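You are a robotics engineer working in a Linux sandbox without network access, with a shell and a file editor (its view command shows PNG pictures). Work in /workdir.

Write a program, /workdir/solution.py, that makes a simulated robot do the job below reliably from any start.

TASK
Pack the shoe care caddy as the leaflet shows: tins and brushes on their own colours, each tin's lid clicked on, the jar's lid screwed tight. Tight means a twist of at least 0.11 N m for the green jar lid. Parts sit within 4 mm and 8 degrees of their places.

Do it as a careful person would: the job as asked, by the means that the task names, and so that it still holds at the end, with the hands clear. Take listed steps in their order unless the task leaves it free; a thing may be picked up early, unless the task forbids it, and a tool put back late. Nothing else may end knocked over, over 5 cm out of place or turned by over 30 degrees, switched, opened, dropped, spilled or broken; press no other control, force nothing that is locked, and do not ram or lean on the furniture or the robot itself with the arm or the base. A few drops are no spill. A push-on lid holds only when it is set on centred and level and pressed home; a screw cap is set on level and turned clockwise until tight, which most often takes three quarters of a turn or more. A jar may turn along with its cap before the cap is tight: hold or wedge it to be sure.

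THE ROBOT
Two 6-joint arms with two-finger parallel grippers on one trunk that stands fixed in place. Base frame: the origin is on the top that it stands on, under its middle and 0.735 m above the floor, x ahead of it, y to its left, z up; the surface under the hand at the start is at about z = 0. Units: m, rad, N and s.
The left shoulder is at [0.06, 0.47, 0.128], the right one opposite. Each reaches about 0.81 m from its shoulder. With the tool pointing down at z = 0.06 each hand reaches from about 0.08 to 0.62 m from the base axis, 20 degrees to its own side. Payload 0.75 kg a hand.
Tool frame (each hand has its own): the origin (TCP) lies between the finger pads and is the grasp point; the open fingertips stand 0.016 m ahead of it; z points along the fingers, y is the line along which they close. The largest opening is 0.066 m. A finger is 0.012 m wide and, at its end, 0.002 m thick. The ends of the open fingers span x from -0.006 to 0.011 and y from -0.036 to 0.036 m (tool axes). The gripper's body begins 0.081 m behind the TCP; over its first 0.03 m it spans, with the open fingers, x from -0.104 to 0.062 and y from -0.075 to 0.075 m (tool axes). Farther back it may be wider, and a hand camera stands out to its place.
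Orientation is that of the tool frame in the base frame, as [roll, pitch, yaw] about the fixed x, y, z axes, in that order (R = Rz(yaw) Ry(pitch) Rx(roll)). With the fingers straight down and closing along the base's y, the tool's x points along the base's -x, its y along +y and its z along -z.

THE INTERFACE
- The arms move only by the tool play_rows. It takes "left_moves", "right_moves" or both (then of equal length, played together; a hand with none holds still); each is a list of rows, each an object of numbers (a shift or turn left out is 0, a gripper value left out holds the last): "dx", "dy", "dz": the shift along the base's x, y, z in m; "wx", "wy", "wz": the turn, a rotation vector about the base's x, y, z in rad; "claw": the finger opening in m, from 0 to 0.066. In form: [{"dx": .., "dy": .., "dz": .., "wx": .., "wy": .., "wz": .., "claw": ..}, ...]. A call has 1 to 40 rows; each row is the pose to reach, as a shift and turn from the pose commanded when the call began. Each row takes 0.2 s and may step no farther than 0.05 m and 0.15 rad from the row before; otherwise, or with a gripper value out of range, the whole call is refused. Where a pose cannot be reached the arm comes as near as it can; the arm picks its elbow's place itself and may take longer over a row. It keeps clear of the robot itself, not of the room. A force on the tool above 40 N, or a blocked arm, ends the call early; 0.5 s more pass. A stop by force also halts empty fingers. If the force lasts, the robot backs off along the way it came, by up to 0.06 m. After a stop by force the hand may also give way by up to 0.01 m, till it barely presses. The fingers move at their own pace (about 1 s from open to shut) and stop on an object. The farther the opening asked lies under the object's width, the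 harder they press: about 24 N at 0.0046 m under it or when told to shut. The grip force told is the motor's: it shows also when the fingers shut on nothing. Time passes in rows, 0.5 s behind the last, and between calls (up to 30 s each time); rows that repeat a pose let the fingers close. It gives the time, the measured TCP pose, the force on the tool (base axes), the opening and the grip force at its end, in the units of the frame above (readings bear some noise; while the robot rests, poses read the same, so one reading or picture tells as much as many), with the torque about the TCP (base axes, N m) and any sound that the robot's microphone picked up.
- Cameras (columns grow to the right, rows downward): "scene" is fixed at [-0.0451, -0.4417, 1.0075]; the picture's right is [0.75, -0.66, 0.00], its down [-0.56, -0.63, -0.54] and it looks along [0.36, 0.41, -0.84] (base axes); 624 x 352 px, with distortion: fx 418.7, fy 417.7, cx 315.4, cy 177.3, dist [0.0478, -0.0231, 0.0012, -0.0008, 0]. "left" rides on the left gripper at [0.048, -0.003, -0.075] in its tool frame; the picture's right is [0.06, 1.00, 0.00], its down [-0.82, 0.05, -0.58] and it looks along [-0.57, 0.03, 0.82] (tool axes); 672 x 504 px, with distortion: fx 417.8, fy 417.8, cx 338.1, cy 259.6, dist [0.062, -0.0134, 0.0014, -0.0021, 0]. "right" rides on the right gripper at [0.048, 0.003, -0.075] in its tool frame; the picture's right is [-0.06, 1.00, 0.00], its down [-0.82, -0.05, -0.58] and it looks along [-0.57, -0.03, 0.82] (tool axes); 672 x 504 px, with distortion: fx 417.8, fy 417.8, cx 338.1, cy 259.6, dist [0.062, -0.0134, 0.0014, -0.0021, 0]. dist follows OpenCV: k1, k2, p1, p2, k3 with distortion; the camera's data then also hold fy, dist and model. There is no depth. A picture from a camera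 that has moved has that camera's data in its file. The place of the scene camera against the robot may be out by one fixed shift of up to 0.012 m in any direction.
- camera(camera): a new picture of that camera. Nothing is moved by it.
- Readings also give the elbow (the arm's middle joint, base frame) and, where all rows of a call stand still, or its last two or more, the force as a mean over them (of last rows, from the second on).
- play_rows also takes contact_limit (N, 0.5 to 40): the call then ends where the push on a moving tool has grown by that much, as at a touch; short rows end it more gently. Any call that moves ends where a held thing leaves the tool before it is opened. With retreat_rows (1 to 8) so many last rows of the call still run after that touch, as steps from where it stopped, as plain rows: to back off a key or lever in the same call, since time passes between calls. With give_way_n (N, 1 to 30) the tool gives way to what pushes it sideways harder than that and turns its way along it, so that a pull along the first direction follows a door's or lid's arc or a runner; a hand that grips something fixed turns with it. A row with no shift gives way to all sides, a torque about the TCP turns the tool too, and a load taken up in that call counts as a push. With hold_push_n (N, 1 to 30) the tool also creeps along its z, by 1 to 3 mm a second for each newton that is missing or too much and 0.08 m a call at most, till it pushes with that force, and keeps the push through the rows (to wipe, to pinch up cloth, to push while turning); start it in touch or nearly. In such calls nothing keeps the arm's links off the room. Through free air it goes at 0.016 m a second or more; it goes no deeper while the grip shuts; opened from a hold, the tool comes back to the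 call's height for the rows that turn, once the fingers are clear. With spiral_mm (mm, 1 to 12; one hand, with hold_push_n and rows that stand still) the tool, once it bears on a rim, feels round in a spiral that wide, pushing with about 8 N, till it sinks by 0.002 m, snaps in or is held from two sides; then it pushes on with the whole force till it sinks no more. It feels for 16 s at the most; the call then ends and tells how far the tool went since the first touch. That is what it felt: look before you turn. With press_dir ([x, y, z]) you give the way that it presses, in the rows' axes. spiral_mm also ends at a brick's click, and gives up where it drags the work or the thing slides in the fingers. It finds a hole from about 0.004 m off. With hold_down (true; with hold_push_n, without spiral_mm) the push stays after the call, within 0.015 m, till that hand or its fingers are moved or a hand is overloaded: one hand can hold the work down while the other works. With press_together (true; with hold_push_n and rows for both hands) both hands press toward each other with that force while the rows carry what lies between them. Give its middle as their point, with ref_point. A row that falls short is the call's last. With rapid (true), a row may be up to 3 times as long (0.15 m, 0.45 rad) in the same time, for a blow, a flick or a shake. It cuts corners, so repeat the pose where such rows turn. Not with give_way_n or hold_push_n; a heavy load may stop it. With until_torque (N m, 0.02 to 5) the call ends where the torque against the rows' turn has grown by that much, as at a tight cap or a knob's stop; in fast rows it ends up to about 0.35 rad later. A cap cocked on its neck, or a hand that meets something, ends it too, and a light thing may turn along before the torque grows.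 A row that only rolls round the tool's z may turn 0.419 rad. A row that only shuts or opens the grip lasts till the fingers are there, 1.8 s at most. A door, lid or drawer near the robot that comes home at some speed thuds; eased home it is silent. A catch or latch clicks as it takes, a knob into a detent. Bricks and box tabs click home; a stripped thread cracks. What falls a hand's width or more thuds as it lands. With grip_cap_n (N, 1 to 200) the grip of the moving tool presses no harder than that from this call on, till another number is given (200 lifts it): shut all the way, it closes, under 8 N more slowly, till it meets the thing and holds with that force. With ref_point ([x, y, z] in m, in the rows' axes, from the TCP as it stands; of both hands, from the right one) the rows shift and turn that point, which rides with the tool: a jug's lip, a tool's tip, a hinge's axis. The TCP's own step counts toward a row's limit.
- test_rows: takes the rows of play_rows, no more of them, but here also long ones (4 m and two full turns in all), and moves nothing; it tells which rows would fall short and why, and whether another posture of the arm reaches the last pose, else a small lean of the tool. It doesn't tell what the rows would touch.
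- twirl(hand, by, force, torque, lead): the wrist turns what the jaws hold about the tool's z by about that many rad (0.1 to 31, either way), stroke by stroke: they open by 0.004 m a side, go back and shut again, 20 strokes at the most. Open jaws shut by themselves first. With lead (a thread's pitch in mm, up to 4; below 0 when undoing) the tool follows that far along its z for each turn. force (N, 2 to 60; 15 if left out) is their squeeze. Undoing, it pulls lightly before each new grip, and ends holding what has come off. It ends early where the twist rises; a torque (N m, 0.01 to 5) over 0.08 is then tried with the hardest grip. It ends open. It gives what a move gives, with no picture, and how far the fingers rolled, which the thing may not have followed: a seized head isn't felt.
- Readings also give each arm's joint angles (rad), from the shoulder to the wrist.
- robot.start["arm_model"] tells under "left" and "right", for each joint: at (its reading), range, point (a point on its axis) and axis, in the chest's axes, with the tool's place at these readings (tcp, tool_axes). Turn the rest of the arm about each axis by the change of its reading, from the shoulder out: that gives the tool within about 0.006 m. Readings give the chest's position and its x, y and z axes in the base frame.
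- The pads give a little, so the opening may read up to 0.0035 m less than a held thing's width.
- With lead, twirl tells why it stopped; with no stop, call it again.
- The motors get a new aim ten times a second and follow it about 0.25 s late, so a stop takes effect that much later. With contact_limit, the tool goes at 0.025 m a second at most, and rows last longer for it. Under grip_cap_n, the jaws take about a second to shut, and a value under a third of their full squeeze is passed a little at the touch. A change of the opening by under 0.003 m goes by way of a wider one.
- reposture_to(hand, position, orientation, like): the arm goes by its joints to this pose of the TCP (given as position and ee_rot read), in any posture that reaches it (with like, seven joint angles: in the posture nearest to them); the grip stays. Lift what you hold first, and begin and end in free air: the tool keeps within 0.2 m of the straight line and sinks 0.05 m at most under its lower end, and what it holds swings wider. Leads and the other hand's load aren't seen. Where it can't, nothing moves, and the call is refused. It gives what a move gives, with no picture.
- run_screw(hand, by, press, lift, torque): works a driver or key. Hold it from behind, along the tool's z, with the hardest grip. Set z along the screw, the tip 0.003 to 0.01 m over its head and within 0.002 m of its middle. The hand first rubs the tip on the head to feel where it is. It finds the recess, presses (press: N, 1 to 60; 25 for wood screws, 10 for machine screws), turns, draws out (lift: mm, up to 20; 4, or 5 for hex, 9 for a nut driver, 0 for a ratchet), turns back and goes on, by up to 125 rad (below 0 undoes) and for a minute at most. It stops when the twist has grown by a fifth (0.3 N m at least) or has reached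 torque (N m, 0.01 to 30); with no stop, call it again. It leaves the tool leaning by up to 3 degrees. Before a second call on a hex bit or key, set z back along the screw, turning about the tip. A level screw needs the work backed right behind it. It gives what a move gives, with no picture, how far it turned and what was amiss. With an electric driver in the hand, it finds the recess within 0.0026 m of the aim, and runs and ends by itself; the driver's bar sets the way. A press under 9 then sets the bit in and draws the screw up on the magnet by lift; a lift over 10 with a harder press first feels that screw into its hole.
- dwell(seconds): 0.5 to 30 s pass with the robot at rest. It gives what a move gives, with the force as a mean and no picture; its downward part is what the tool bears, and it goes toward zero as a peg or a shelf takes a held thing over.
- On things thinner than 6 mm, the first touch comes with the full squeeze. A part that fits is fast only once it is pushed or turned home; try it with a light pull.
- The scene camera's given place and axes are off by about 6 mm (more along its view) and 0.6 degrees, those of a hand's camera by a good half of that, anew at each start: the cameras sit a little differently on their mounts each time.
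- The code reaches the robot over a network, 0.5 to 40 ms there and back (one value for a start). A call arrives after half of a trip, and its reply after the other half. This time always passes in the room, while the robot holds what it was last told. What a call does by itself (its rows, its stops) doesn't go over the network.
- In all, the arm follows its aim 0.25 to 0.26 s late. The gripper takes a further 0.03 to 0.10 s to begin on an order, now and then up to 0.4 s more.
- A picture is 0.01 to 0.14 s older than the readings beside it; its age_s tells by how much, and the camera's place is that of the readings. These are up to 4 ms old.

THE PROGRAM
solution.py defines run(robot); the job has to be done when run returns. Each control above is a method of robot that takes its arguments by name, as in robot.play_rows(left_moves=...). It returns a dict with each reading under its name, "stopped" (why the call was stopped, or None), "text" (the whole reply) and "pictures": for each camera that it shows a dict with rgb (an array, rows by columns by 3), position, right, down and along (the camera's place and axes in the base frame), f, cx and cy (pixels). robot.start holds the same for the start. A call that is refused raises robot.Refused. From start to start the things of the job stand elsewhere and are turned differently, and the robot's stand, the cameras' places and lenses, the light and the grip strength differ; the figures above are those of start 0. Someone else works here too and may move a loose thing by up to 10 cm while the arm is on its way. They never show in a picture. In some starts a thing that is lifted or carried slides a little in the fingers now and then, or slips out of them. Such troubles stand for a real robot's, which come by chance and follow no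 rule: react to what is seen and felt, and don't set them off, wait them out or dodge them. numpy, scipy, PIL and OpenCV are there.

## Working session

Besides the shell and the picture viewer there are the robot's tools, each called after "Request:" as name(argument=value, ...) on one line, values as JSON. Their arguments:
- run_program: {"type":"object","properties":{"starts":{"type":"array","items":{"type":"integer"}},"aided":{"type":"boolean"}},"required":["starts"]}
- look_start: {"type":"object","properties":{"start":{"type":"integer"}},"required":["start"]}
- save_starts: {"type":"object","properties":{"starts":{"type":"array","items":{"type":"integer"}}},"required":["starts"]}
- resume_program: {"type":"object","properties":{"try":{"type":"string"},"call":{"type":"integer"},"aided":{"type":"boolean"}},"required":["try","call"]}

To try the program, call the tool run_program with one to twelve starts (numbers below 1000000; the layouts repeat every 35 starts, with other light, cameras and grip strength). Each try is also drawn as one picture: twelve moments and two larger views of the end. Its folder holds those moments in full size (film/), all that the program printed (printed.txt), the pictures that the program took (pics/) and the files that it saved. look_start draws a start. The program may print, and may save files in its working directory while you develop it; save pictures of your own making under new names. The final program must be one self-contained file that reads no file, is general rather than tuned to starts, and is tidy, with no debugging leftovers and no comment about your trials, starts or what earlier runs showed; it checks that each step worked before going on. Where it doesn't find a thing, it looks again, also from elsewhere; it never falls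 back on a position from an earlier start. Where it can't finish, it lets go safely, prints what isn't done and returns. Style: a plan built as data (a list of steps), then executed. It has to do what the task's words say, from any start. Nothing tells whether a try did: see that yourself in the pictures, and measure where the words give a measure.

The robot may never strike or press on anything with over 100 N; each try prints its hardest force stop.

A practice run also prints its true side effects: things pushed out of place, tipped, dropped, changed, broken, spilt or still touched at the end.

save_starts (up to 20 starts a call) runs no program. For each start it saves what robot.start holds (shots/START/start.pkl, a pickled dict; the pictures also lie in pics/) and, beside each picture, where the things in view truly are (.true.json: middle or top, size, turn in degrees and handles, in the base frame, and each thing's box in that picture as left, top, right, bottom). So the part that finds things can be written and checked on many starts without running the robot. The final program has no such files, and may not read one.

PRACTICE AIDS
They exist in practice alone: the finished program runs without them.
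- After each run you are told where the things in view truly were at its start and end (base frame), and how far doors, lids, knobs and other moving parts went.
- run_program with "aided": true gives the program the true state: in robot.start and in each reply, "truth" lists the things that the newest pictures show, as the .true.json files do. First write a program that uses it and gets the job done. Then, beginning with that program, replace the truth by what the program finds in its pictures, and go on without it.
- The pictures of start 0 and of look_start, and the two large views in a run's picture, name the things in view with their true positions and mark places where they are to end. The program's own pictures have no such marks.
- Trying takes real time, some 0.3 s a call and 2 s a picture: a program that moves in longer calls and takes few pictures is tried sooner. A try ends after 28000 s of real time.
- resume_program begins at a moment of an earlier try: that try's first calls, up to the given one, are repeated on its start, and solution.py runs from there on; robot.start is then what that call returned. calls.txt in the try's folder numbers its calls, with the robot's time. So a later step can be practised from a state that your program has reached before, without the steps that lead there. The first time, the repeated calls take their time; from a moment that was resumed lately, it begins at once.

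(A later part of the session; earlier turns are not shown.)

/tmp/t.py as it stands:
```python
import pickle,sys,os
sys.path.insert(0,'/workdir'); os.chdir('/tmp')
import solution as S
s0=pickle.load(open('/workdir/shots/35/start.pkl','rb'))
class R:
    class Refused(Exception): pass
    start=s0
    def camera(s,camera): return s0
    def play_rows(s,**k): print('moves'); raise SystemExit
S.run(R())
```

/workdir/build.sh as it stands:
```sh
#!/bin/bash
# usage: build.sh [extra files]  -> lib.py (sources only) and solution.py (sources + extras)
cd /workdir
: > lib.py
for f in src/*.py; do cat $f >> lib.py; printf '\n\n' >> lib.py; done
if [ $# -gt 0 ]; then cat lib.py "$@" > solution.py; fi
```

```bash
cd /workdir && cp bak/c14a/solution_clean.py solution.py; for s in 40 37 39 42 43 44 45 46 47 48; do echo "== $s"; grep -E "OVERTURN|recognised .* brush|LEG|TROUBLE" runs/041_start$s/notes.txt | sed -E 's/ from .* to / to /' | cut -c1-110; done; grep -B3 -E "TROUBLE" runs/041_start45/notes.txt runs/041_start47/notes.txt runs/041_start43/notes.txt| cut -c14-200
```

```text
== 40
  52   137 OVERTURN black brush
  52   137 LEG black brush right 10.44 to [-257.  -160.    73.2]
  75   224    recognised black brush 0.90 err [ 0.8 -0.5 -0.1] tilt 180/180
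  75   224 LEG black brush right 10.96 to [-256.6 -160.    51.7]
 100   304    recognised black brush 0.75 err [ 1.9  0.3 -0.1] tilt 0/0
 100   304 LEG black brush right 1.08 to home
 118   354 OVERTURN beige brush
 118   354 LEG beige brush right 1.51 to [-209.  -128.1   60.8]
 140   421    recognised beige brush 1.05 err [ 0.7  0.4 -0.3] tilt 0/0
 140   421 LEG beige brush right 0.67 to home
== 37
  52   136 OVERTURN black brush
  52   136 LEG black brush right 2.62 to [-212.   -92.5   22.5]
  74   223    recognised black brush 0.90 err [ 0.7  0.1 -0.9] tilt 81/81
  74   223 LEG black brush left 9.53 to [-276.9  176.    15.7]
  96   291    recognised black brush 0.90 err [-0.7  0.1  0.3] tilt 1/0
  96   291 LEG black brush left 0.69 to home
 115   331 OVERTURN beige brush
 115   331 LEG beige brush right 4.28 to [ -60.  -347.    81.2]
 138   395    recognised beige brush 1.05 err [0.1 0.3 1.3] tilt 180/180
 138   395 LEG beige brush right 11.31 to [ -90.  -393.4   59.7]
 161   461    recognised beige brush 1.05 err [ 1.5 -0.5 -0. ] tilt 0/0
 161   461 LEG beige brush right 0.67 to home
== 39
  52   143    recognised beige brush 0.90 err [-0.  -0.7  0.1] tilt 0/0
  52   143 OVERTURN black brush
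  52   143 LEG black brush right 2.66 to [-212.  -112.5   22.5]
  74   236    recognised black brush 0.90 err [ 0.4  0.6 -1.2] tilt 81/81
  74   236 LEG black brush left 9.70 to [-263.   100.    15.7]
 102   331    recognised black brush 0.75 err [-0.2  0.3  0.1] tilt 0/0
 102   331 LEG black brush left 0.69 to home
 120   374 OVERTURN beige brush
 120   374 LEG beige brush right 10.25 to [-183.7 -326.5   73.2]
 142   439    recognised beige brush 0.90 err [ 1.3 -0.2 -0.1] tilt 180/180
 142   439 LEG beige brush right 11.57 to [-206.6 -313.3   51.7]
 164   503    recognised beige brush 1.05 err [ 0.6 -0.3  0. ] tilt 0/0
 164   503 LEG beige brush right 0.67 to home
== 42
  52   139 OVERTURN black brush
  52   139 LEG black brush right 4.64 to [ -93.7 -266.5   81.2]
  74   228    recognised black brush 1.05 err [ 0.2 -0.1  0.2] tilt 180/180
  74   228 LEG black brush right 11.37 to [-206.6 -293.3   51.7]
  95   287    recognised black brush 1.05 err [ 0.4 -0.2  0.2] tilt 0/0
  95   287 LEG black brush right 1.34 to home
 115   335 OVERTURN beige brush
 115   335 LEG beige brush right 2.15 to [-257.  -287.5   22.5]
 138   403    recognised beige brush 0.90 err [-0.2  0.6 -1. ] tilt 81/81
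 138   403 LEG beige brush right 9.54 to [-261.9 -276.    15.7]
 165   481    recognised beige brush 0.75 err [-0.7  0.3  0.1] tilt 0/0
 165   481 LEG beige brush right 0.65 to home
== 43
  52   141 OVERTURN black brush
  52   141 LEG black brush right 9.28 to [-283.  -187.5   22.5]
  73   221    recognised black brush 1.05 err [-0.2 -0.2 -0.9] tilt 81/81
  73   221 LEG black brush right 9.53 to [-276.9 -236.    15.7]
  81   246 TROUBLE no clear way
 106   299 LEG black brush right 9.50 to [-266.  -253.1   15.7]
 128   360    recognised black brush 0.90 err [ 0.6 -0.7 -0. ] tilt 0/0
 128   360 LEG black brush right 1.32 to home
 148   411 OVERTURN beige brush
 148   411 LEG beige brush right 2.58 to [-255.  -295.    22.5]
 171   474    recognised beige brush 1.05 err [-0.  -0.3 -1.2] tilt 81/81
 171   474 LEG beige brush right 9.46 to [-255.  -272.    15.7]
 193   535    recognised beige brush 1.05 err [ 0.7 -0.6  0.1] tilt 0/0
 193   535 LEG beige brush right 0.66 to home
== 44
  52   140 OVERTURN black brush
  52   140 LEG black brush right 11.31 to [-198.7 -153.5   73.2]
  74   233    recognised black brush 1.05 err [ 0.4  0.2 -0.1] tilt 180/180
  74   233 LEG black brush right 11.95 to [-208.4 -240.    51.7]
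  80   254 TROUBLE stopped in row 10 (right hand): the held thing left the tool; the commanded pose is now the
  96   292    recognised black brush 1.05 err [0.5 0.4 0.1] tilt 179/180
  96   292 LEG black brush right 13.42 to [-208.4 -240.    51.7]
 117   349    recognised black brush 0.90 err [-0.  -0.  -0.1] tilt 0/0
 117   349 LEG black brush right 1.36 to home
 135   394 OVERTURN beige brush
 135   394 LEG beige brush right 1.81 to [-256.2 -120.    60.8]
 154   449    recognised beige brush 0.90 err [0.5 1.6 0.4] tilt 11/0
 154   449 LEG beige brush right 0.76 to home
== 45
  52   141    recognised black brush 0.75 err [-0.3 -0.1  0. ] tilt 0/0
  52   141 OVERTURN black brush
  52   141 LEG black brush right 2.75 to [-255.  -240.    22.5]
  78   245    recognised black brush 0.75 err [1.4 0.5 0.8] tilt 15/0
  78   245 LEG black brush right 0.95 to home
  80   254 TROUBLE black brush is not where it was
  95   297    recognised black brush 0.90 err [ 1.   0.8 -1.3] tilt 1/0
  95   297 LEG black brush right 0.86 to home
 113   340 OVERTURN beige brush
 113   340 LEG beige brush right 10.25 to [-257.  -180.    73.2]
 134   401    recognised beige brush 0.90 err [ 1.   2.  -4.6] tilt 176/180
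 134   401 LEG beige brush right 11.73 to [-221.6 -213.3   51.7]
 136   411 TROUBLE beige brush is not where it was
 151   453    recognised beige brush 0.90 err [ 1.6  1.7 -5.2] tilt 175/180
 151   453 LEG beige brush right 12.01 to [-221.6 -213.3   51.7]
 153   464 TROUBLE beige brush is not where it was
 168   505    recognised beige brush 0.90 err [ 1.5  1.9 -4.3] tilt 175/180
 168   505 LEG beige brush right 11.97 to [-221.6 -213.3   51.7]
 170   516 TROUBLE beige brush is not where it was
 185   558    recognised beige brush 0.90 err [ 1.2  1.7 -2.5] tilt 175/180
 185   558 LEG beige brush right 11.74 to [-221.6 -213.3   51.7]
 206   618    recognised beige brush 1.05 err [0.2 0.1 0.1] tilt 0/0
 206   618 LEG beige brush right 0.66 to home
== 46
  52   139 OVERTURN black brush
  52   139 LEG black brush right 1.29 to home
  70   206 OVERTURN beige brush
  70   206 LEG beige brush right 0.66 to home
== 47
  52   139 OVERTURN black brush
  52   139 LEG black brush right 2.63 to [-212.  -132.5   22.5]
  74   232    recognised black brush 1.05 err [ 0.3  0.5 -0.9] tilt 81/81
  74   232 LEG black brush right 9.64 to [-278.  -200.    15.7]
  76   237 TROUBLE black brush is not where it was
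  90   270    recognised black brush 1.05 err [ 0.5  0.8 -0.9] tilt 81/81
  90   270 LEG black brush right 9.63 to [-278.  -200.    15.7]
 112   334    recognised black brush 1.05 err [-0.1 -0.2 -0.1] tilt 0/0
 112   334 LEG black brush right 2.16 to [-225.    0.    0.]
 128   372 LEG black brush left 0.68 to home
 154   426 OVERTURN beige brush
 154   426 LEG beige brush right 3.08 to [-212.  -132.5   22.5]
 178   499    recognised beige brush 1.05 err [-0.4 -0.1 -0.7] tilt 80/81
 178   499 LEG beige brush right 9.64 to [-278.  -200.    15.7]
 200   562    recognised beige brush 1.05 err [-0.3 -0.5 -0. ] tilt 0/0
 200   562 LEG beige brush right 0.65 to home
== 48
  57   182 OVERTURN black brush
  57   182 LEG black brush right 2.14 to [-225.  -295.    22.5]
  78   248    recognised black brush 1.05 err [ 0.7 -0.6 -1.1] tilt 82/81
  78   248 LEG black brush right 9.54 to [-225.  -272.    15.7]
  99   300    recognised black brush 0.90 err [ 0.6 -0.1 -3.5] tilt 3/0
  99   300 LEG black brush right 1.35 to home
 130   368 OVERTURN beige brush
 130   368 LEG beige brush right 1.57 to home
t45/notes.txt-  78   245    recognised black brush 0.75 err [1.4 0.5 0.8] tilt 15/0
t45/notes.txt-  78   245 LEG black brush right 0.95 from [-237.2 -241.6    1.4] z [ 24.  -26.4 -93.4] to home
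t45/notes.txt-  80   254     refit p6 black brush cad 0.00 sh 0.97 od 2.64 move [ -6.   -1.3  -1.4   5.7 256.6  -1.4] err [-0.2 -0.8 -0.1] tilt 0/0
t45/notes.txt:  80   254 TROUBLE black brush is not where it was

t45/notes.txt- 134   401    recognised beige brush 0.90 err [ 1.   2.  -4.6] tilt 176/180
t45/notes.txt- 134   401 LEG beige brush right 11.73 from [-279.9 -179.8   29.3] z [ 74.4   1.5 -66.9] to [-221.6 -213.3   51.7]
t45/notes.txt- 136   411     refit p18 beige brush cad 0.00 sh 0.47 od 1.90 move [ -0.6  -0.5   4.7 -46.   51.1  26.5] err [-0.5  0.8  0.1] tilt 180/180
t45/notes.txt: 136   411 TROUBLE beige brush is not where it was

t45/notes.txt- 151   453    recognised beige brush 0.90 err [ 1.6  1.7 -5.2] tilt 175/180
t45/notes.txt- 151   453 LEG beige brush right 12.01 from [-279.8 -179.8   28.7] z [ 76.3  -0.2 -64.6] to [-221.6 -213.3   51.7]
t45/notes.txt- 153   464     refit p20 beige brush cad 0.00 sh 0.39 od 1.90 move [ -0.4  -1.5   5.3 -26.   81.4  24.2] err [-0.2 -0.3  0. ] tilt 180/180
t45/notes.txt: 153   464 TROUBLE beige brush is not where it was

t45/notes.txt- 168   505    recognised beige brush 0.90 err [ 1.5  1.9 -4.3] tilt 175/180
t45/notes.txt- 168   505 LEG beige brush right 11.97 from [-279.9 -179.6   29.6] z [ 76.3   0.1 -64.6] to [-221.6 -213.3   51.7]
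t45/notes.txt- 170   516     refit p22 beige brush cad 0.00 sh 0.40 od 1.79 move [ -0.2  -1.5   4.5 -29.8  80.9  26.3] err [-0.  -0.1  0.1] tilt 180/180
t45/notes.txt: 170   516 TROUBLE beige brush is not where it was

t47/notes.txt-  74   232    recognised black brush 1.05 err [ 0.3  0.5 -0.9] tilt 81/81
t47/notes.txt-  74   232 LEG black brush right 9.64 from [-218.1 -135.1   16.4] z [-13.7  -7.9 -98.8] to [-278.  -200.    15.7]
t47/notes.txt-  76   237     refit p6 black brush cad 0.00 sh 0.25 od -0.28 move [ 51.9   2.6  -0.2   0.4  -0.9 -72.3] err [ 31.6 -58.8  -1.1] tilt 81/81
t47/notes.txt:  76   237 TROUBLE black brush is not where it was

t43/notes.txt-  76   232     refit p6 black brush cad 0.00 sh 0.93 od 2.40 move [ -0.2   1.4   1.    5.4 -38.2  -1.6] err [-0.4  1.2  0.6] tilt 79/81
t43/notes.txt-  79   242 at grip [-0.2  1.6 -0.2  2.3 -0.1 -0.9]
t43/notes.txt-  80   243 closed 33.40 34.00 33.10
t43/notes.txt:  81   246 TROUBLE no clear way
```

```bash
cd /workdir && echo "dict()" > dev.cfg && ./final.sh && OMP_NUM_THREADS=1 python3 /tmp/t.py && mkdir -p bak/c15 && cp -r src bak/c15/ && cp solution.py bak/c15/solution_clean.py && md5sum solution.py && head -30 solution.py && grep -nE "note\(|open\(|pickle|truth" solution.py; awk 'length>130' solution.py | wc -l
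```

```text
unused ['_', '__init__', 'click', 'run', 'screw']
undefined []
lines 2311 longest 134 False False
moves
130ed042b8acabac46f4e14e9c6efeaa  solution.py
"""Packs the shoe care caddy.

The hand cameras find the caddy and the loose things by fitting models of their shapes to edges and colours.
Every picture that shows the caddy also corrects the arm's readings, so all poses are kept in the caddy's frame.
PLAN, at the end, lists the steps. Each is checked by sight, sound or torque, and tried anew if it did not work.
"""
from contextlib import suppress
from itertools import compress, product

import cv2
import numpy as np
from scipy.linalg import block_diag
from scipy.ndimage import gaussian_filter
from scipy.sparse.csgraph import dijkstra
from scipy.spatial import ConvexHull
from scipy.spatial.distance import cdist
from scipy.spatial.transform import Rotation

MM = 0.001
DEG = np.pi / 180
X, Y, Z = np.eye(3)


# ---------------------------------------------------------------- poses

def spin(vector):
    """Rotation matrices of rotation vectors."""
    vector = np.asarray(vector, float)
    return Rotation.from_rotvec(vector.reshape(-1, 3)).as_matrix().reshape(vector.shape + (3,))

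1
```

Request:
run_program(starts=[171,172,173,174,175,176,177,178,179,180,181,182])

```text
start 171: the program ran to its end; ended at 1259 s after 525 calls; force stops 0; side effects: none; picture: runs/042_start171/film.png
truly, at the start (base frame, m): red wax tin middle [0.418, 0.336, 0.019], turned 141.0 degrees; blue wax tin middle [0.259, 0.206, 0.019], turned 17.0 degrees; yellow wax tin middle [0.153, 0.268, 0.018], turned 51.0 degrees; shoe cream jar middle [0.453, 0.027, 0.033], turned -22.0 degrees; black travel brush middle [0.299, -0.324, 0.025], turned 105.0 degrees; beige travel brush middle [0.275, -0.473, 0.023], turned -51.0 degrees; dauber brush middle [0.184, -0.324, 0.06], turned -124.0 degrees; dauber brush middle [0.183, -0.233, 0.06], turned 157.0 degrees; pocket horn middle [0.399, -0.349, 0.072], turned -90.0 degrees; suede eraser middle [0.509, -0.312, 0.014], turned -143.0 degrees; proofing stick middle [0.454, -0.076, 0.047], turned -100.0 degrees; red wax lid middle [0.419, 0.437, 0.012], turned -140.0 degrees; yellow wax lid middle [0.313, 0.298, 0.013], turned -173.0 degrees; green jar lid middle [0.402, 0.266, 0.015], turned -2.0 degrees; shoe care caddy middle [0.308, -0.008, 0.031], turned -90.0 degrees; blue work board middle [0.317, -0.008, 0.004], turned -90.0 degrees
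truly, at the end (base frame, m): red wax tin middle [0.248, 0.107, 0.033], turned 101.0 degrees; blue wax tin middle [0.247, 0.032, 0.033], turned -42.0 degrees; yellow wax tin middle [0.247, -0.044, 0.033], turned -117.0 degrees; shoe cream jar middle [0.248, -0.124, 0.047], turned -92.0 degrees; black travel brush middle [0.318, 0.068, 0.039], turned -90.0 degrees; beige travel brush middle [0.317, -0.086, 0.039], turned -90.0 degrees; dauber brush middle [0.383, 0.061, 0.074], turned -109.0 degrees; dauber brush middle [0.382, 0.119, 0.074], turned -159.0 degrees; pocket horn middle [0.38, -0.002, 0.082], turned -91.0 degrees; suede eraser middle [0.381, -0.07, 0.051], turned -90.0 degrees; proofing stick middle [0.381, -0.135, 0.061], turned -107.0 degrees; red wax lid middle [0.248, 0.107, 0.041], turned 98.0 degrees; blue wax lid middle [0.247, 0.032, 0.042], turned -1.0 degrees; yellow wax lid middle [0.247, -0.044, 0.041], turned 46.0 degrees; green jar lid middle [0.248, -0.124, 0.067], turned -67.0 degrees; drying block middle [0.4, -0.293, 0.023], turned -91.0 degrees
Setback: red lid is out of reach
The red lid has clicked on.
The blue lid has clicked on.
The yellow lid has clicked on.
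The jar lid has taken 0.28 and 0.23 N m.

start 172: the program ran to its end; ended at 1416 s after 581 calls; force stops 0; side effects: none; picture: runs/042_start172/film.png
truly, at the start (base frame, m): red wax tin middle [0.3, 0.288, 0.019], turned 111.0 degrees; blue wax tin middle [0.167, 0.363, 0.019], turned 172.0 degrees; yellow wax tin middle [0.34, 0.199, 0.019], turned -144.0 degrees; shoe cream jar middle [0.508, 0.308, 0.028], turned -112.0 degrees; black travel brush middle [0.209, -0.283, 0.025], turned 178.0 degrees; beige travel brush middle [0.314, -0.268, 0.025], turned -88.0 degrees; dauber brush middle [0.148, -0.19, 0.052], turned 2.0 degrees; dauber brush middle [0.457, -0.275, 0.06], turned -98.0 degrees; pocket horn middle [0.399, -0.349, 0.072], turned -90.0 degrees; suede eraser middle [0.521, -0.354, 0.01], turned -112.0 degrees; proofing stick middle [0.392, -0.492, 0.013], turned -175.0 degrees; red wax lid middle [0.392, 0.278, 0.013], turned -85.0 degrees; blue wax lid middle [0.249, 0.38, 0.013], turned -85.0 degrees; yellow wax lid middle [0.148, -0.056, 0.011], turned 55.0 degrees; green jar lid middle [0.454, 0.382, 0.015], turned -153.0 degrees; shoe care caddy middle [0.308, -0.008, 0.031], turned -90.0 degrees
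truly, at the end (base frame, m): red wax tin middle [0.249, 0.107, 0.033], turned 17.0 degrees; blue wax tin middle [0.249, 0.032, 0.033], turned 33.0 degrees; yellow wax tin middle [0.249, -0.043, 0.033], turned 153.0 degrees; shoe cream jar middle [0.249, -0.123, 0.047], turned 178.0 degrees; black travel brush middle [0.319, 0.071, 0.039], turned 90.0 degrees; beige travel brush middle [0.318, -0.087, 0.039], turned -90.0 degrees; dauber brush middle [0.383, 0.119, 0.074], turned 26.0 degrees; dauber brush middle [0.383, 0.062, 0.074], turned -64.0 degrees; pocket horn middle [0.382, 0.0, 0.082], turned -90.0 degrees; suede eraser middle [0.384, -0.068, 0.051], turned -90.0 degrees; proofing stick middle [0.383, -0.134, 0.061], turned -8.0 degrees; red wax lid middle [0.249, 0.108, 0.042], turned -166.0 degrees; blue wax lid middle [0.249, 0.032, 0.041], turned -139.0 degrees; yellow wax lid middle [0.249, -0.043, 0.042], turned 87.0 degrees; green jar lid middle [0.249, -0.123, 0.067], turned 174.0 degrees; drying block middle [0.402, -0.293, 0.023], turned -90.0 degrees
Setback: stopped in row 13 (right hand): the held thing left the tool; the commanded pose is now the measured one
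Setback: stopped in row 15 (right hand): the held thing left the tool; the commanded pose is now the measured one
The red lid has clicked on.
The blue lid has clicked on.
The yellow lid has clicked on.
The jar lid has taken 0.31 and 0.27 N m.

start 173: the program ran to its end; ended at 1480 s after 611 calls; force stops 0; side effects: none; picture: runs/042_start173/film.png
truly, at the start (base frame, m): red wax tin middle [0.22, 0.423, 0.019], turned -97.0 degrees; blue wax tin middle [0.488, 0.278, 0.019], turned -5.0 degrees; yellow wax tin middle [0.616, 0.319, 0.011], turned 35.0 degrees; shoe cream jar middle [0.502, 0.071, 0.033], turned -179.0 degrees; black travel brush middle [0.198, -0.336, 0.024], turned -70.0 degrees; beige travel brush middle [0.364, -0.218, 0.025], turned -88.0 degrees; dauber brush middle [0.509, -0.259, 0.06], turned 144.0 degrees; dauber brush middle [0.213, -0.152, 0.06], turned 75.0 degrees; pocket horn middle [0.449, -0.299, 0.072], turned -90.0 degrees; suede eraser middle [0.231, -0.211, 0.037], turned -2.0 degrees; proofing stick middle [0.274, -0.351, 0.047], turned -54.0 degrees; red wax lid middle [0.324, 0.54, 0.005], turned 134.0 degrees; blue wax lid middle [0.198, 0.174, 0.011], turned -133.0 degrees; yellow wax lid middle [0.194, 0.336, 0.01], turned 118.0 degrees; green jar lid middle [0.344, 0.35, 0.015], turned 77.0 degrees; shoe care caddy middle [0.358, 0.042, 0.031], turned -90.0 degrees
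truly, at the end (base frame, m): red wax tin middle [0.299, 0.156, 0.033], turned -132.0 degrees; blue wax tin middle [0.299, 0.083, 0.033], turned -16.0 degrees; yellow wax tin middle [0.3, 0.007, 0.033], turned 17.0 degrees; shoe cream jar middle [0.299, -0.073, 0.047], turned 88.0 degrees; black travel brush middle [0.369, 0.121, 0.039], turned 90.0 degrees; beige travel brush middle [0.369, -0.037, 0.039], turned -90.0 degrees; dauber brush middle [0.433, 0.111, 0.074], turned -98.0 degrees; dauber brush middle [0.433, 0.17, 0.074], turned 85.0 degrees; pocket horn middle [0.431, 0.05, 0.082], turned -90.0 degrees; suede eraser middle [0.434, -0.017, 0.051], turned 90.0 degrees; proofing stick middle [0.433, -0.085, 0.061], turned -119.0 degrees; red wax lid middle [0.299, 0.157, 0.042], turned 64.0 degrees; blue wax lid middle [0.299, 0.083, 0.042], turned -17.0 degrees; yellow wax lid middle [0.299, 0.006, 0.042], turned 75.0 degrees; green jar lid middle [0.299, -0.073, 0.067], turned -13.0 degrees; drying block middle [0.452, -0.243, 0.023], turned -90.0 degrees
Setback: stopped in row 13 (right hand): the held thing left the tool; the commanded pose is now the measured one
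Setback: stopped in row 13 (right hand): the held thing left the tool; the commanded pose is now the measured one
The red lid has clicked on.
The blue lid has clicked on.
The yellow lid has clicked on.
The jar lid has taken 0.21 and 0.23 N m.

start 174: the program ran to its end; ended at 1285 s after 526 calls; force stops 0; side effects: none; picture: runs/042_start174/film.png
truly, at the start (base frame, m): red wax tin middle [0.259, 0.544, 0.011], turned 102.0 degrees; blue wax tin middle [0.403, 0.295, 0.019], turned 99.0 degrees; yellow wax tin middle [0.426, 0.409, 0.019], turned -142.0 degrees; shoe cream jar middle [0.303, 0.35, 0.033], turned 135.0 degrees; black travel brush middle [0.231, -0.332, 0.025], turned 12.0 degrees; beige travel brush middle [0.194, -0.101, 0.023], turned 65.0 degrees; dauber brush middle [0.285, -0.231, 0.06], turned -50.0 degrees; dauber brush middle [0.516, -0.179, 0.06], turned -86.0 degrees; pocket horn middle [0.449, -0.299, 0.072], turned -90.0 degrees; suede eraser middle [0.508, -0.375, 0.037], turned -144.0 degrees; proofing stick middle [0.441, -0.358, 0.047], turned -148.0 degrees; red wax lid middle [0.271, 0.265, 0.013], turned -47.0 degrees; blue wax lid middle [0.543, 0.41, 0.01], turned 146.0 degrees; yellow wax lid middle [0.447, 0.497, 0.01], turned 127.0 degrees; green jar lid middle [0.233, 0.423, 0.015], turned -100.0 degrees; shoe care caddy middle [0.358, 0.042, 0.031], turned -90.0 degrees
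truly, at the end (base frame, m): red wax tin middle [0.3, 0.159, 0.033], turned 23.0 degrees; blue wax tin middle [0.299, 0.084, 0.033], turned 1.0 degrees; yellow wax tin middle [0.3, 0.008, 0.033], turned 126.0 degrees; shoe cream jar middle [0.299, -0.072, 0.047], turned -92.0 degrees; black travel brush middle [0.368, 0.122, 0.039], turned 90.0 degrees; beige travel brush middle [0.369, -0.036, 0.039], turned 90.0 degrees; dauber brush middle [0.434, 0.171, 0.074], turned -16.0 degrees; dauber brush middle [0.433, 0.114, 0.074], turned 75.0 degrees; pocket horn middle [0.433, 0.051, 0.082], turned -91.0 degrees; suede eraser middle [0.433, -0.017, 0.051], turned 89.0 degrees; proofing stick middle [0.433, -0.083, 0.061], turned -99.0 degrees; red wax lid middle [0.3, 0.159, 0.041], turned 6.0 degrees; blue wax lid middle [0.299, 0.084, 0.041], turned 99.0 degrees; yellow wax lid middle [0.3, 0.008, 0.042], turned 77.0 degrees; green jar lid middle [0.299, -0.072, 0.067], turned -116.0 degrees; drying block middle [0.452, -0.243, 0.023], turned -90.0 degrees
The red lid has clicked on.
The blue lid has clicked on.
The yellow lid has clicked on.
The jar lid has taken 0.21 and 0.23 N m.

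start 175: the program ran to its end; ended at 1259 s after 527 calls; force stops 0; side effects: none; picture: runs/042_start175/film.png
truly, at the start (base frame, m): red wax tin middle [0.45, 0.497, 0.016], turned -112.0 degrees; blue wax tin middle [0.387, 0.264, 0.019], turned -90.0 degrees; yellow wax tin middle [0.384, 0.364, 0.019], turned -170.0 degrees; shoe cream jar middle [0.264, 0.267, 0.033], turned -79.0 degrees; black travel brush middle [0.292, -0.218, 0.025], turned -88.0 degrees; beige travel brush middle [0.555, -0.248, 0.02], turned -94.0 degrees; dauber brush middle [0.513, 0.138, 0.06], turned 64.0 degrees; dauber brush middle [0.515, -0.026, 0.06], turned 129.0 degrees; pocket horn middle [0.449, -0.299, 0.072], turned -90.0 degrees; suede eraser middle [0.469, -0.442, 0.01], turned 21.0 degrees; proofing stick middle [0.22, -0.207, 0.047], turned 61.0 degrees; red wax lid middle [0.498, 0.268, 0.013], turned -104.0 degrees; blue wax lid middle [0.318, 0.463, 0.013], turned 148.0 degrees; yellow wax lid middle [0.202, 0.345, 0.012], turned -27.0 degrees; green jar lid middle [0.509, 0.357, 0.015], turned -105.0 degrees; drying block middle [0.452, -0.243, 0.023], turned -90.0 degrees
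truly, at the end (base frame, m): red wax tin middle [0.298, 0.158, 0.033], turned -172.0 degrees; blue wax tin middle [0.299, 0.083, 0.033], turned -101.0 degrees; yellow wax tin middle [0.298, 0.006, 0.033], turned 98.0 degrees; shoe cream jar middle [0.299, -0.073, 0.047], turned 88.0 degrees; black travel brush middle [0.369, 0.121, 0.039], turned 90.0 degrees; beige travel brush middle [0.369, -0.035, 0.039], turned -90.0 degrees; dauber brush middle [0.433, 0.171, 0.074], turned 102.0 degrees; dauber brush middle [0.433, 0.112, 0.074], turned 165.0 degrees; pocket horn middle [0.432, 0.05, 0.082], turned -91.0 degrees; suede eraser middle [0.433, -0.019, 0.051], turned 91.0 degrees; proofing stick middle [0.433, -0.084, 0.061], turned -24.0 degrees; red wax lid middle [0.298, 0.158, 0.041], turned 167.0 degrees; blue wax lid middle [0.299, 0.083, 0.042], turned 83.0 degrees; yellow wax lid middle [0.298, 0.007, 0.042], turned 110.0 degrees; green jar lid middle [0.299, -0.073, 0.067], turned -156.0 degrees; drying block middle [0.451, -0.243, 0.023], turned -90.0 degrees
The red lid has clicked on.
The blue lid has clicked on.
The yellow lid has clicked on.
The jar lid has taken 0.24 and 0.24 N m.

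start 176: the program ran to its end; ended at 1395 s after 587 calls; force stops 0; side effects: none; picture: runs/042_start176/film.png
truly, at the start (base frame, m): red wax tin middle [0.218, 0.479, 0.019], turned 78.0 degrees; blue wax tin middle [0.443, 0.419, 0.019], turned 9.0 degrees; yellow wax tin middle [0.211, 0.273, 0.019], turned -16.0 degrees; shoe cream jar middle [0.55, 0.326, 0.028], turned 180.0 degrees; black travel brush middle [0.292, -0.218, 0.025], turned -88.0 degrees; beige travel brush middle [0.196, -0.327, 0.023], turned 67.0 degrees; dauber brush middle [0.152, -0.071, 0.01], turned 96.0 degrees; dauber brush middle [0.304, -0.33, 0.06], turned 152.0 degrees; pocket horn middle [0.449, -0.299, 0.072], turned -90.0 degrees; suede eraser middle [0.175, -0.148, 0.014], turned -133.0 degrees; proofing stick middle [0.5, -0.071, 0.047], turned -100.0 degrees; red wax lid middle [0.376, 0.25, 0.013], turned 0.0 degrees; blue wax lid middle [0.425, 0.548, 0.005], turned 140.0 degrees; yellow wax lid middle [0.272, 0.373, 0.013], turned -149.0 degrees; green jar lid middle [0.538, 0.432, 0.012], turned -39.0 degrees; drying block middle [0.452, -0.243, 0.023], turned -90.0 degrees
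truly, at the end (base frame, m): red wax tin middle [0.299, 0.157, 0.033], turned 25.0 degrees; blue wax tin middle [0.299, 0.082, 0.033], turned -54.0 degrees; yellow wax tin middle [0.299, 0.007, 0.033], turned -70.0 degrees; shoe cream jar middle [0.299, -0.074, 0.047], turned 88.0 degrees; black travel brush middle [0.368, 0.12, 0.039], turned 90.0 degrees; beige travel brush middle [0.37, -0.036, 0.039], turned 90.0 degrees; dauber brush middle [0.434, 0.112, 0.074], turned 16.0 degrees; dauber brush middle [0.433, 0.17, 0.074], turned 132.0 degrees; pocket horn middle [0.431, 0.048, 0.082], turned -91.0 degrees; suede eraser middle [0.432, -0.018, 0.051], turned 90.0 degrees; proofing stick middle [0.433, -0.085, 0.061], turned -154.0 degrees; red wax lid middle [0.299, 0.157, 0.041], turned -93.0 degrees; blue wax lid middle [0.299, 0.082, 0.041], turned 38.0 degrees; yellow wax lid middle [0.299, 0.006, 0.042], turned -178.0 degrees; green jar lid middle [0.299, -0.074, 0.067], turned 68.0 degrees; drying block middle [0.451, -0.243, 0.023], turned -90.0 degrees
Setback: stopped in row 11 (left hand): the held thing left the tool; the commanded pose is now the measured one
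The red lid has clicked on.
The blue lid has clicked on.
The yellow lid has clicked on.
The jar lid has taken 0.21 and 0.27 N m.

start 177: the program ran to its end; ended at 1320 s after 587 calls; force stops 0; side effects: none; picture: runs/042_start177/film.png
truly, at the start (base frame, m): red wax tin middle [0.383, 0.374, 0.019], turned 98.0 degrees; blue wax tin middle [0.498, 0.442, 0.019], turned 156.0 degrees; yellow wax tin middle [0.195, 0.508, 0.011], turned 39.0 degrees; shoe cream jar middle [0.489, 0.242, 0.033], turned 173.0 degrees; black travel brush middle [0.199, -0.358, 0.024], turned 42.0 degrees; beige travel brush middle [0.318, -0.329, 0.025], turned -96.0 degrees; dauber brush middle [0.511, 0.149, 0.06], turned -81.0 degrees; dauber brush middle [0.501, -0.032, 0.06], turned -107.0 degrees; pocket horn middle [0.449, -0.299, 0.072], turned -90.0 degrees; suede eraser middle [0.408, -0.387, 0.037], turned -144.0 degrees; proofing stick middle [0.159, -0.191, 0.013], turned -90.0 degrees; red wax lid middle [0.203, 0.112, 0.012], turned 108.0 degrees; blue wax lid middle [0.416, 0.464, 0.013], turned 112.0 degrees; yellow wax lid middle [0.202, 0.419, 0.012], turned 124.0 degrees; green jar lid middle [0.55, 0.317, 0.007], turned 171.0 degrees; drying block middle [0.452, -0.243, 0.023], turned -90.0 degrees
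truly, at the end (base frame, m): red wax tin middle [0.299, 0.158, 0.033], turned 72.0 degrees; blue wax tin middle [0.298, 0.083, 0.033], turned 90.0 degrees; yellow wax tin middle [0.298, 0.008, 0.033], turned -171.0 degrees; shoe cream jar middle [0.298, -0.072, 0.047], turned 178.0 degrees; black travel brush middle [0.369, 0.121, 0.039], turned -90.0 degrees; beige travel brush middle [0.368, -0.034, 0.039], turned -90.0 degrees; dauber brush middle [0.433, 0.171, 0.074], turned -56.0 degrees; dauber brush middle [0.433, 0.113, 0.074], turned -39.0 degrees; pocket horn middle [0.431, 0.05, 0.082], turned -90.0 degrees; suede eraser middle [0.432, -0.018, 0.051], turned -90.0 degrees; proofing stick middle [0.432, -0.084, 0.061], turned 33.0 degrees; red wax lid middle [0.299, 0.158, 0.042], turned 136.0 degrees; blue wax lid middle [0.298, 0.084, 0.042], turned 4.0 degrees; yellow wax lid middle [0.298, 0.008, 0.042], turned -79.0 degrees; green jar lid middle [0.298, -0.072, 0.067], turned -68.0 degrees; drying block middle [0.453, -0.243, 0.023], turned -90.0 degrees
Setback: eraser does not go in
The red lid has clicked on.
The blue lid has clicked on.
The yellow lid has clicked on.
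The jar lid has taken 0.24 and 0.33 N m.

start 178: the program ran to its end; ended at 1233 s after 517 calls; force stops 0; side effects: none; picture: runs/042_start178/film.png
truly, at the start (base frame, m): red wax tin middle [0.298, 0.5, 0.015], turned 68.0 degrees; blue wax tin middle [0.552, 0.307, 0.011], turned 56.0 degrees; yellow wax tin middle [0.467, 0.495, 0.016], turned -60.0 degrees; shoe cream jar middle [0.622, 0.39, 0.025], turned 8.0 degrees; black travel brush middle [0.201, -0.197, 0.024], turned -141.0 degrees; beige travel brush middle [0.483, -0.378, 0.025], turned 163.0 degrees; dauber brush middle [0.534, -0.224, 0.052], turned 20.0 degrees; dauber brush middle [0.228, -0.359, 0.06], turned 66.0 degrees; pocket horn middle [0.449, -0.299, 0.072], turned -90.0 degrees; suede eraser middle [0.221, -0.112, 0.037], turned -32.0 degrees; proofing stick middle [0.225, -0.289, 0.047], turned 152.0 degrees; red wax lid middle [0.2, 0.348, 0.011], turned -81.0 degrees; blue wax lid middle [0.257, 0.268, 0.013], turned 22.0 degrees; yellow wax lid middle [0.201, 0.079, 0.011], turned 152.0 degrees; green jar lid middle [0.32, 0.364, 0.015], turned -6.0 degrees; shoe care caddy middle [0.358, 0.042, 0.031], turned -90.0 degrees
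truly, at the end (base frame, m): red wax tin middle [0.299, 0.158, 0.033], turned -23.0 degrees; blue wax tin middle [0.298, 0.083, 0.033], turned -63.0 degrees; yellow wax tin middle [0.298, 0.008, 0.033], turned -122.0 degrees; shoe cream jar middle [0.299, -0.073, 0.047], turned -92.0 degrees; black travel brush middle [0.369, 0.121, 0.039], turned -90.0 degrees; beige travel brush middle [0.368, -0.035, 0.039], turned -90.0 degrees; dauber brush middle [0.433, 0.112, 0.074], turned -45.0 degrees; dauber brush middle [0.433, 0.171, 0.074], turned 165.0 degrees; pocket horn middle [0.431, 0.05, 0.082], turned -91.0 degrees; suede eraser middle [0.433, -0.018, 0.051], turned -90.0 degrees; proofing stick middle [0.433, -0.084, 0.061], turned 2.0 degrees; red wax lid middle [0.299, 0.158, 0.042], turned -111.0 degrees; blue wax lid middle [0.298, 0.083, 0.042], turned -18.0 degrees; yellow wax lid middle [0.298, 0.008, 0.042], turned 124.0 degrees; green jar lid middle [0.299, -0.073, 0.067], turned -17.0 degrees; drying block middle [0.452, -0.243, 0.023], turned -90.0 degrees
The red lid has clicked on.
The blue lid has clicked on.
The yellow lid has clicked on.
The jar lid has taken 0.30 and 0.30 N m.

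start 179: the program ran to its end; ended at 1309 s after 559 calls; force stops 0; side effects: none; picture: runs/042_start179/film.png
truly, at the start (base frame, m): red wax tin middle [0.6, 0.362, 0.011], turned -142.0 degrees; blue wax tin middle [0.212, 0.044, 0.019], turned -138.0 degrees; yellow wax tin middle [0.375, 0.438, 0.019], turned 89.0 degrees; shoe cream jar middle [0.509, 0.46, 0.033], turned -113.0 degrees; black travel brush middle [0.346, -0.21, 0.025], turned 35.0 degrees; beige travel brush middle [0.22, -0.314, 0.025], turned -108.0 degrees; dauber brush middle [0.554, -0.224, 0.052], turned 52.0 degrees; dauber brush middle [0.353, -0.415, 0.052], turned -58.0 degrees; suede eraser middle [0.421, -0.384, 0.037], turned 18.0 degrees; proofing stick middle [0.344, -0.308, 0.047], turned 61.0 degrees; red wax lid middle [0.279, 0.383, 0.013], turned 144.0 degrees; blue wax lid middle [0.265, 0.546, 0.005], turned 60.0 degrees; yellow wax lid middle [0.449, 0.334, 0.013], turned 172.0 degrees; green jar lid middle [0.374, 0.348, 0.015], turned 10.0 degrees; shoe care caddy middle [0.358, 0.042, 0.031], turned -90.0 degrees; blue work board middle [0.367, 0.042, 0.004], turned -90.0 degrees
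truly, at the end (base frame, m): red wax tin middle [0.298, 0.157, 0.033], turned 123.0 degrees; blue wax tin middle [0.3, 0.084, 0.033], turned -146.0 degrees; yellow wax tin middle [0.299, 0.007, 0.033], turned 34.0 degrees; shoe cream jar middle [0.299, -0.073, 0.047], turned 178.0 degrees; black travel brush middle [0.369, 0.119, 0.039], turned 90.0 degrees; beige travel brush middle [0.369, -0.036, 0.039], turned -90.0 degrees; dauber brush middle [0.434, 0.17, 0.074], turned 107.0 degrees; dauber brush middle [0.433, 0.112, 0.074], turned -146.0 degrees; pocket horn middle [0.432, 0.049, 0.082], turned -90.0 degrees; suede eraser middle [0.433, -0.018, 0.051], turned -90.0 degrees; proofing stick middle [0.433, -0.085, 0.061], turned 78.0 degrees; red wax lid middle [0.299, 0.157, 0.042], turned 145.0 degrees; blue wax lid middle [0.299, 0.084, 0.042], turned -55.0 degrees; yellow wax lid middle [0.299, 0.007, 0.041], turned 105.0 degrees; green jar lid middle [0.299, -0.073, 0.067], turned -71.0 degrees; drying block middle [0.452, -0.243, 0.023], turned -90.0 degrees
Setback: the arm falls short
The red lid has clicked on.
The blue lid has clicked on.
The yellow lid has clicked on.
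The jar lid has taken 0.24 and 0.36 N m.

start 180: the program ran to its end; ended at 1232 s after 522 calls; force stops 0; side effects: none; picture: runs/042_start180/film.png
truly, at the start (base frame, m): red wax tin middle [0.558, 0.442, 0.011], turned 24.0 degrees; blue wax tin middle [0.202, -0.004, 0.018], turned -56.0 degrees; yellow wax tin middle [0.605, 0.288, 0.011], turned -65.0 degrees; shoe cream jar middle [0.362, 0.341, 0.033], turned 43.0 degrees; black travel brush middle [0.233, -0.245, 0.025], turned 12.0 degrees; beige travel brush middle [0.358, -0.33, 0.025], turned -69.0 degrees; dauber brush middle [0.156, -0.324, 0.014], turned 82.0 degrees; dauber brush middle [0.424, -0.421, 0.06], turned -6.0 degrees; pocket horn middle [0.449, -0.349, 0.072], turned -90.0 degrees; suede eraser middle [0.238, -0.47, 0.029], turned 163.0 degrees; proofing stick middle [0.514, -0.361, 0.047], turned 120.0 degrees; red wax lid middle [0.214, 0.382, 0.013], turned 33.0 degrees; blue wax lid middle [0.206, 0.265, 0.013], turned 38.0 degrees; yellow wax lid middle [0.327, 0.481, 0.005], turned -99.0 degrees; green jar lid middle [0.446, 0.332, 0.015], turned -109.0 degrees; shoe care caddy middle [0.358, -0.008, 0.031], turned -90.0 degrees
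truly, at the end (base frame, m): red wax tin middle [0.298, 0.108, 0.033], turned -11.0 degrees; blue wax tin middle [0.297, 0.033, 0.033], turned -39.0 degrees; yellow wax tin middle [0.298, -0.042, 0.033], turned -82.0 degrees; shoe cream jar middle [0.298, -0.123, 0.047], turned 178.0 degrees; black travel brush middle [0.367, 0.069, 0.039], turned -90.0 degrees; beige travel brush middle [0.367, -0.086, 0.039], turned -90.0 degrees; dauber brush middle [0.432, 0.062, 0.074], turned 43.0 degrees; dauber brush middle [0.433, 0.12, 0.074], turned 111.0 degrees; pocket horn middle [0.431, 0.001, 0.082], turned -91.0 degrees; suede eraser middle [0.432, -0.068, 0.051], turned 89.0 degrees; proofing stick middle [0.432, -0.134, 0.061], turned 134.0 degrees; red wax lid middle [0.298, 0.108, 0.042], turned 55.0 degrees; blue wax lid middle [0.297, 0.033, 0.042], turned -173.0 degrees; yellow wax lid middle [0.298, -0.042, 0.042], turned 93.0 degrees; green jar lid middle [0.298, -0.123, 0.067], turned 127.0 degrees; drying block middle [0.451, -0.293, 0.023], turned -91.0 degrees
Setback: the grip does not suit the place
The red lid has clicked on.
The blue lid has clicked on.
The yellow lid has clicked on.
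The jar lid has taken 0.28 and 0.23 N m.

start 181: the program ran to its end; ended at 1375 s after 567 calls; force stops 0; side effects: none; picture: runs/042_start181/film.png
truly, at the start (base frame, m): red wax tin middle [0.449, 0.28, 0.019], turned 94.0 degrees; blue wax tin middle [0.253, 0.266, 0.019], turned 125.0 degrees; yellow wax tin middle [0.146, 0.177, 0.016], turned -45.0 degrees; shoe cream jar middle [0.339, 0.213, 0.033], turned 144.0 degrees; black travel brush middle [0.195, -0.278, 0.025], turned -16.0 degrees; beige travel brush middle [0.314, -0.268, 0.025], turned -88.0 degrees; dauber brush middle [0.468, -0.284, 0.06], turned 35.0 degrees; dauber brush middle [0.18, -0.435, 0.06], turned -52.0 degrees; pocket horn middle [0.399, -0.349, 0.072], turned -90.0 degrees; proofing stick middle [0.523, -0.383, 0.013], turned 91.0 degrees; red wax lid middle [0.411, 0.385, 0.013], turned 30.0 degrees; blue wax lid middle [0.22, 0.41, 0.013], turned -102.0 degrees; yellow wax lid middle [0.149, 0.327, 0.011], turned 89.0 degrees; green jar lid middle [0.445, 0.218, 0.015], turned -2.0 degrees; drying block middle [0.402, -0.293, 0.023], turned -90.0 degrees; shoe care caddy middle [0.308, -0.008, 0.031], turned -90.0 degrees
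truly, at the end (base frame, m): red wax tin middle [0.25, 0.109, 0.033], turned 78.0 degrees; blue wax tin middle [0.249, 0.033, 0.033], turned 160.0 degrees; yellow wax tin middle [0.249, -0.042, 0.033], turned -96.0 degrees; shoe cream jar middle [0.249, -0.122, 0.047], turned 178.0 degrees; black travel brush middle [0.319, 0.071, 0.039], turned -90.0 degrees; beige travel brush middle [0.319, -0.085, 0.039], turned -90.0 degrees; dauber brush middle [0.384, 0.12, 0.074], turned 114.0 degrees; dauber brush middle [0.384, 0.062, 0.074], turned -113.0 degrees; pocket horn middle [0.381, 0.0, 0.082], turned -89.0 degrees; suede eraser middle [0.383, -0.068, 0.051], turned -90.0 degrees; proofing stick middle [0.383, -0.134, 0.061], turned 64.0 degrees; red wax lid middle [0.25, 0.109, 0.041], turned -45.0 degrees; blue wax lid middle [0.249, 0.033, 0.041], turned -146.0 degrees; yellow wax lid middle [0.249, -0.042, 0.042], turned -118.0 degrees; green jar lid middle [0.249, -0.122, 0.067], turned -155.0 degrees; drying block middle [0.401, -0.293, 0.023], turned -90.0 degrees
Setback: stopped in row 10 (right hand): the held thing left the tool; the commanded pose is now the measured one
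The red lid has clicked on.
The blue lid has clicked on.
The yellow lid has clicked on.
The jar lid has taken 0.25 and 0.29 N m.

start 182: the program ran to its end; ended at 1695 s after 685 calls; force stops 0; side effects: none; picture: runs/042_start182/film.png
truly, at the start (base frame, m): red wax tin middle [0.332, 0.415, 0.019], turned 28.0 degrees; blue wax tin middle [0.2, 0.372, 0.017], turned -7.0 degrees; yellow wax tin middle [0.457, 0.294, 0.019], turned 150.0 degrees; shoe cream jar middle [0.191, 0.169, 0.03], turned 165.0 degrees; black travel brush middle [0.232, -0.21, 0.025], turned -81.0 degrees; beige travel brush middle [0.436, -0.404, 0.024], turned 113.0 degrees; dauber brush middle [0.525, -0.253, 0.06], turned 83.0 degrees; pocket horn middle [0.449, -0.299, 0.072], turned -90.0 degrees; suede eraser middle [0.168, -0.052, 0.01], turned 97.0 degrees; proofing stick middle [0.514, -0.132, 0.047], turned 72.0 degrees; red wax lid middle [0.48, 0.443, 0.013], turned 109.0 degrees; blue wax lid middle [0.227, 0.447, 0.013], turned -172.0 degrees; yellow wax lid middle [0.369, 0.26, 0.013], turned -23.0 degrees; green jar lid middle [0.597, 0.319, 0.007], turned 18.0 degrees; drying block middle [0.452, -0.243, 0.023], turned -90.0 degrees
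truly, at the end (base frame, m): red wax tin middle [0.299, 0.158, 0.033], turned -51.0 degrees; blue wax tin middle [0.298, 0.082, 0.033], turned 123.0 degrees; yellow wax tin middle [0.299, 0.007, 0.033], turned 110.0 degrees; shoe cream jar middle [0.299, -0.073, 0.047], turned -92.0 degrees; black travel brush middle [0.37, 0.119, 0.039], turned -90.0 degrees; beige travel brush middle [0.368, -0.036, 0.039], turned 90.0 degrees; dauber brush middle [0.433, 0.169, 0.074], turned -132.0 degrees; dauber brush middle [0.433, 0.112, 0.074], turned 88.0 degrees; pocket horn middle [0.43, 0.049, 0.082], turned -90.0 degrees; suede eraser middle [0.432, -0.018, 0.051], turned -90.0 degrees; proofing stick middle [0.433, -0.085, 0.061], turned 85.0 degrees; red wax lid middle [0.299, 0.157, 0.042], turned 95.0 degrees; blue wax lid middle [0.298, 0.082, 0.041], turned -132.0 degrees; yellow wax lid middle [0.299, 0.007, 0.041], turned -106.0 degrees; green jar lid middle [0.299, -0.073, 0.067], turned 153.0 degrees; drying block middle [0.452, -0.243, 0.023], turned -90.0 degrees
Setback: black brush is not where it was
Setback: black brush is not where it was
Setback: stopped in row 13 (right hand): the held thing left the tool; the commanded pose is now the measured one
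The red lid has clicked on.
Setback: stopped in row 23 (left hand): the held thing left the tool; the commanded pose is now the measured one
The blue lid has clicked on.
The yellow lid has clicked on.
The jar lid has taken 0.26 and 0.22 N m.
```

```bash
cd /workdir && md5sum solution.py && python -m py_compile solution.py && wc -l solution.py && ls runs | tail -14 && ls runs/042_start171 && grep -n -i -E "open\(|truth|imwrite|pickle|np\.load|debug|start [0-9]" solution.py | head
```

```text
130ed042b8acabac46f4e14e9c6efeaa  solution.py
2311 solution.py
041_start47
041_start48
042_start171
042_start172
042_start173
042_start174
042_start175
042_start176
042_start177
042_start178
042_start179
042_start180
042_start181
042_start182
calls.txt
film
film.png
pics
printed.txt
solution.py
```

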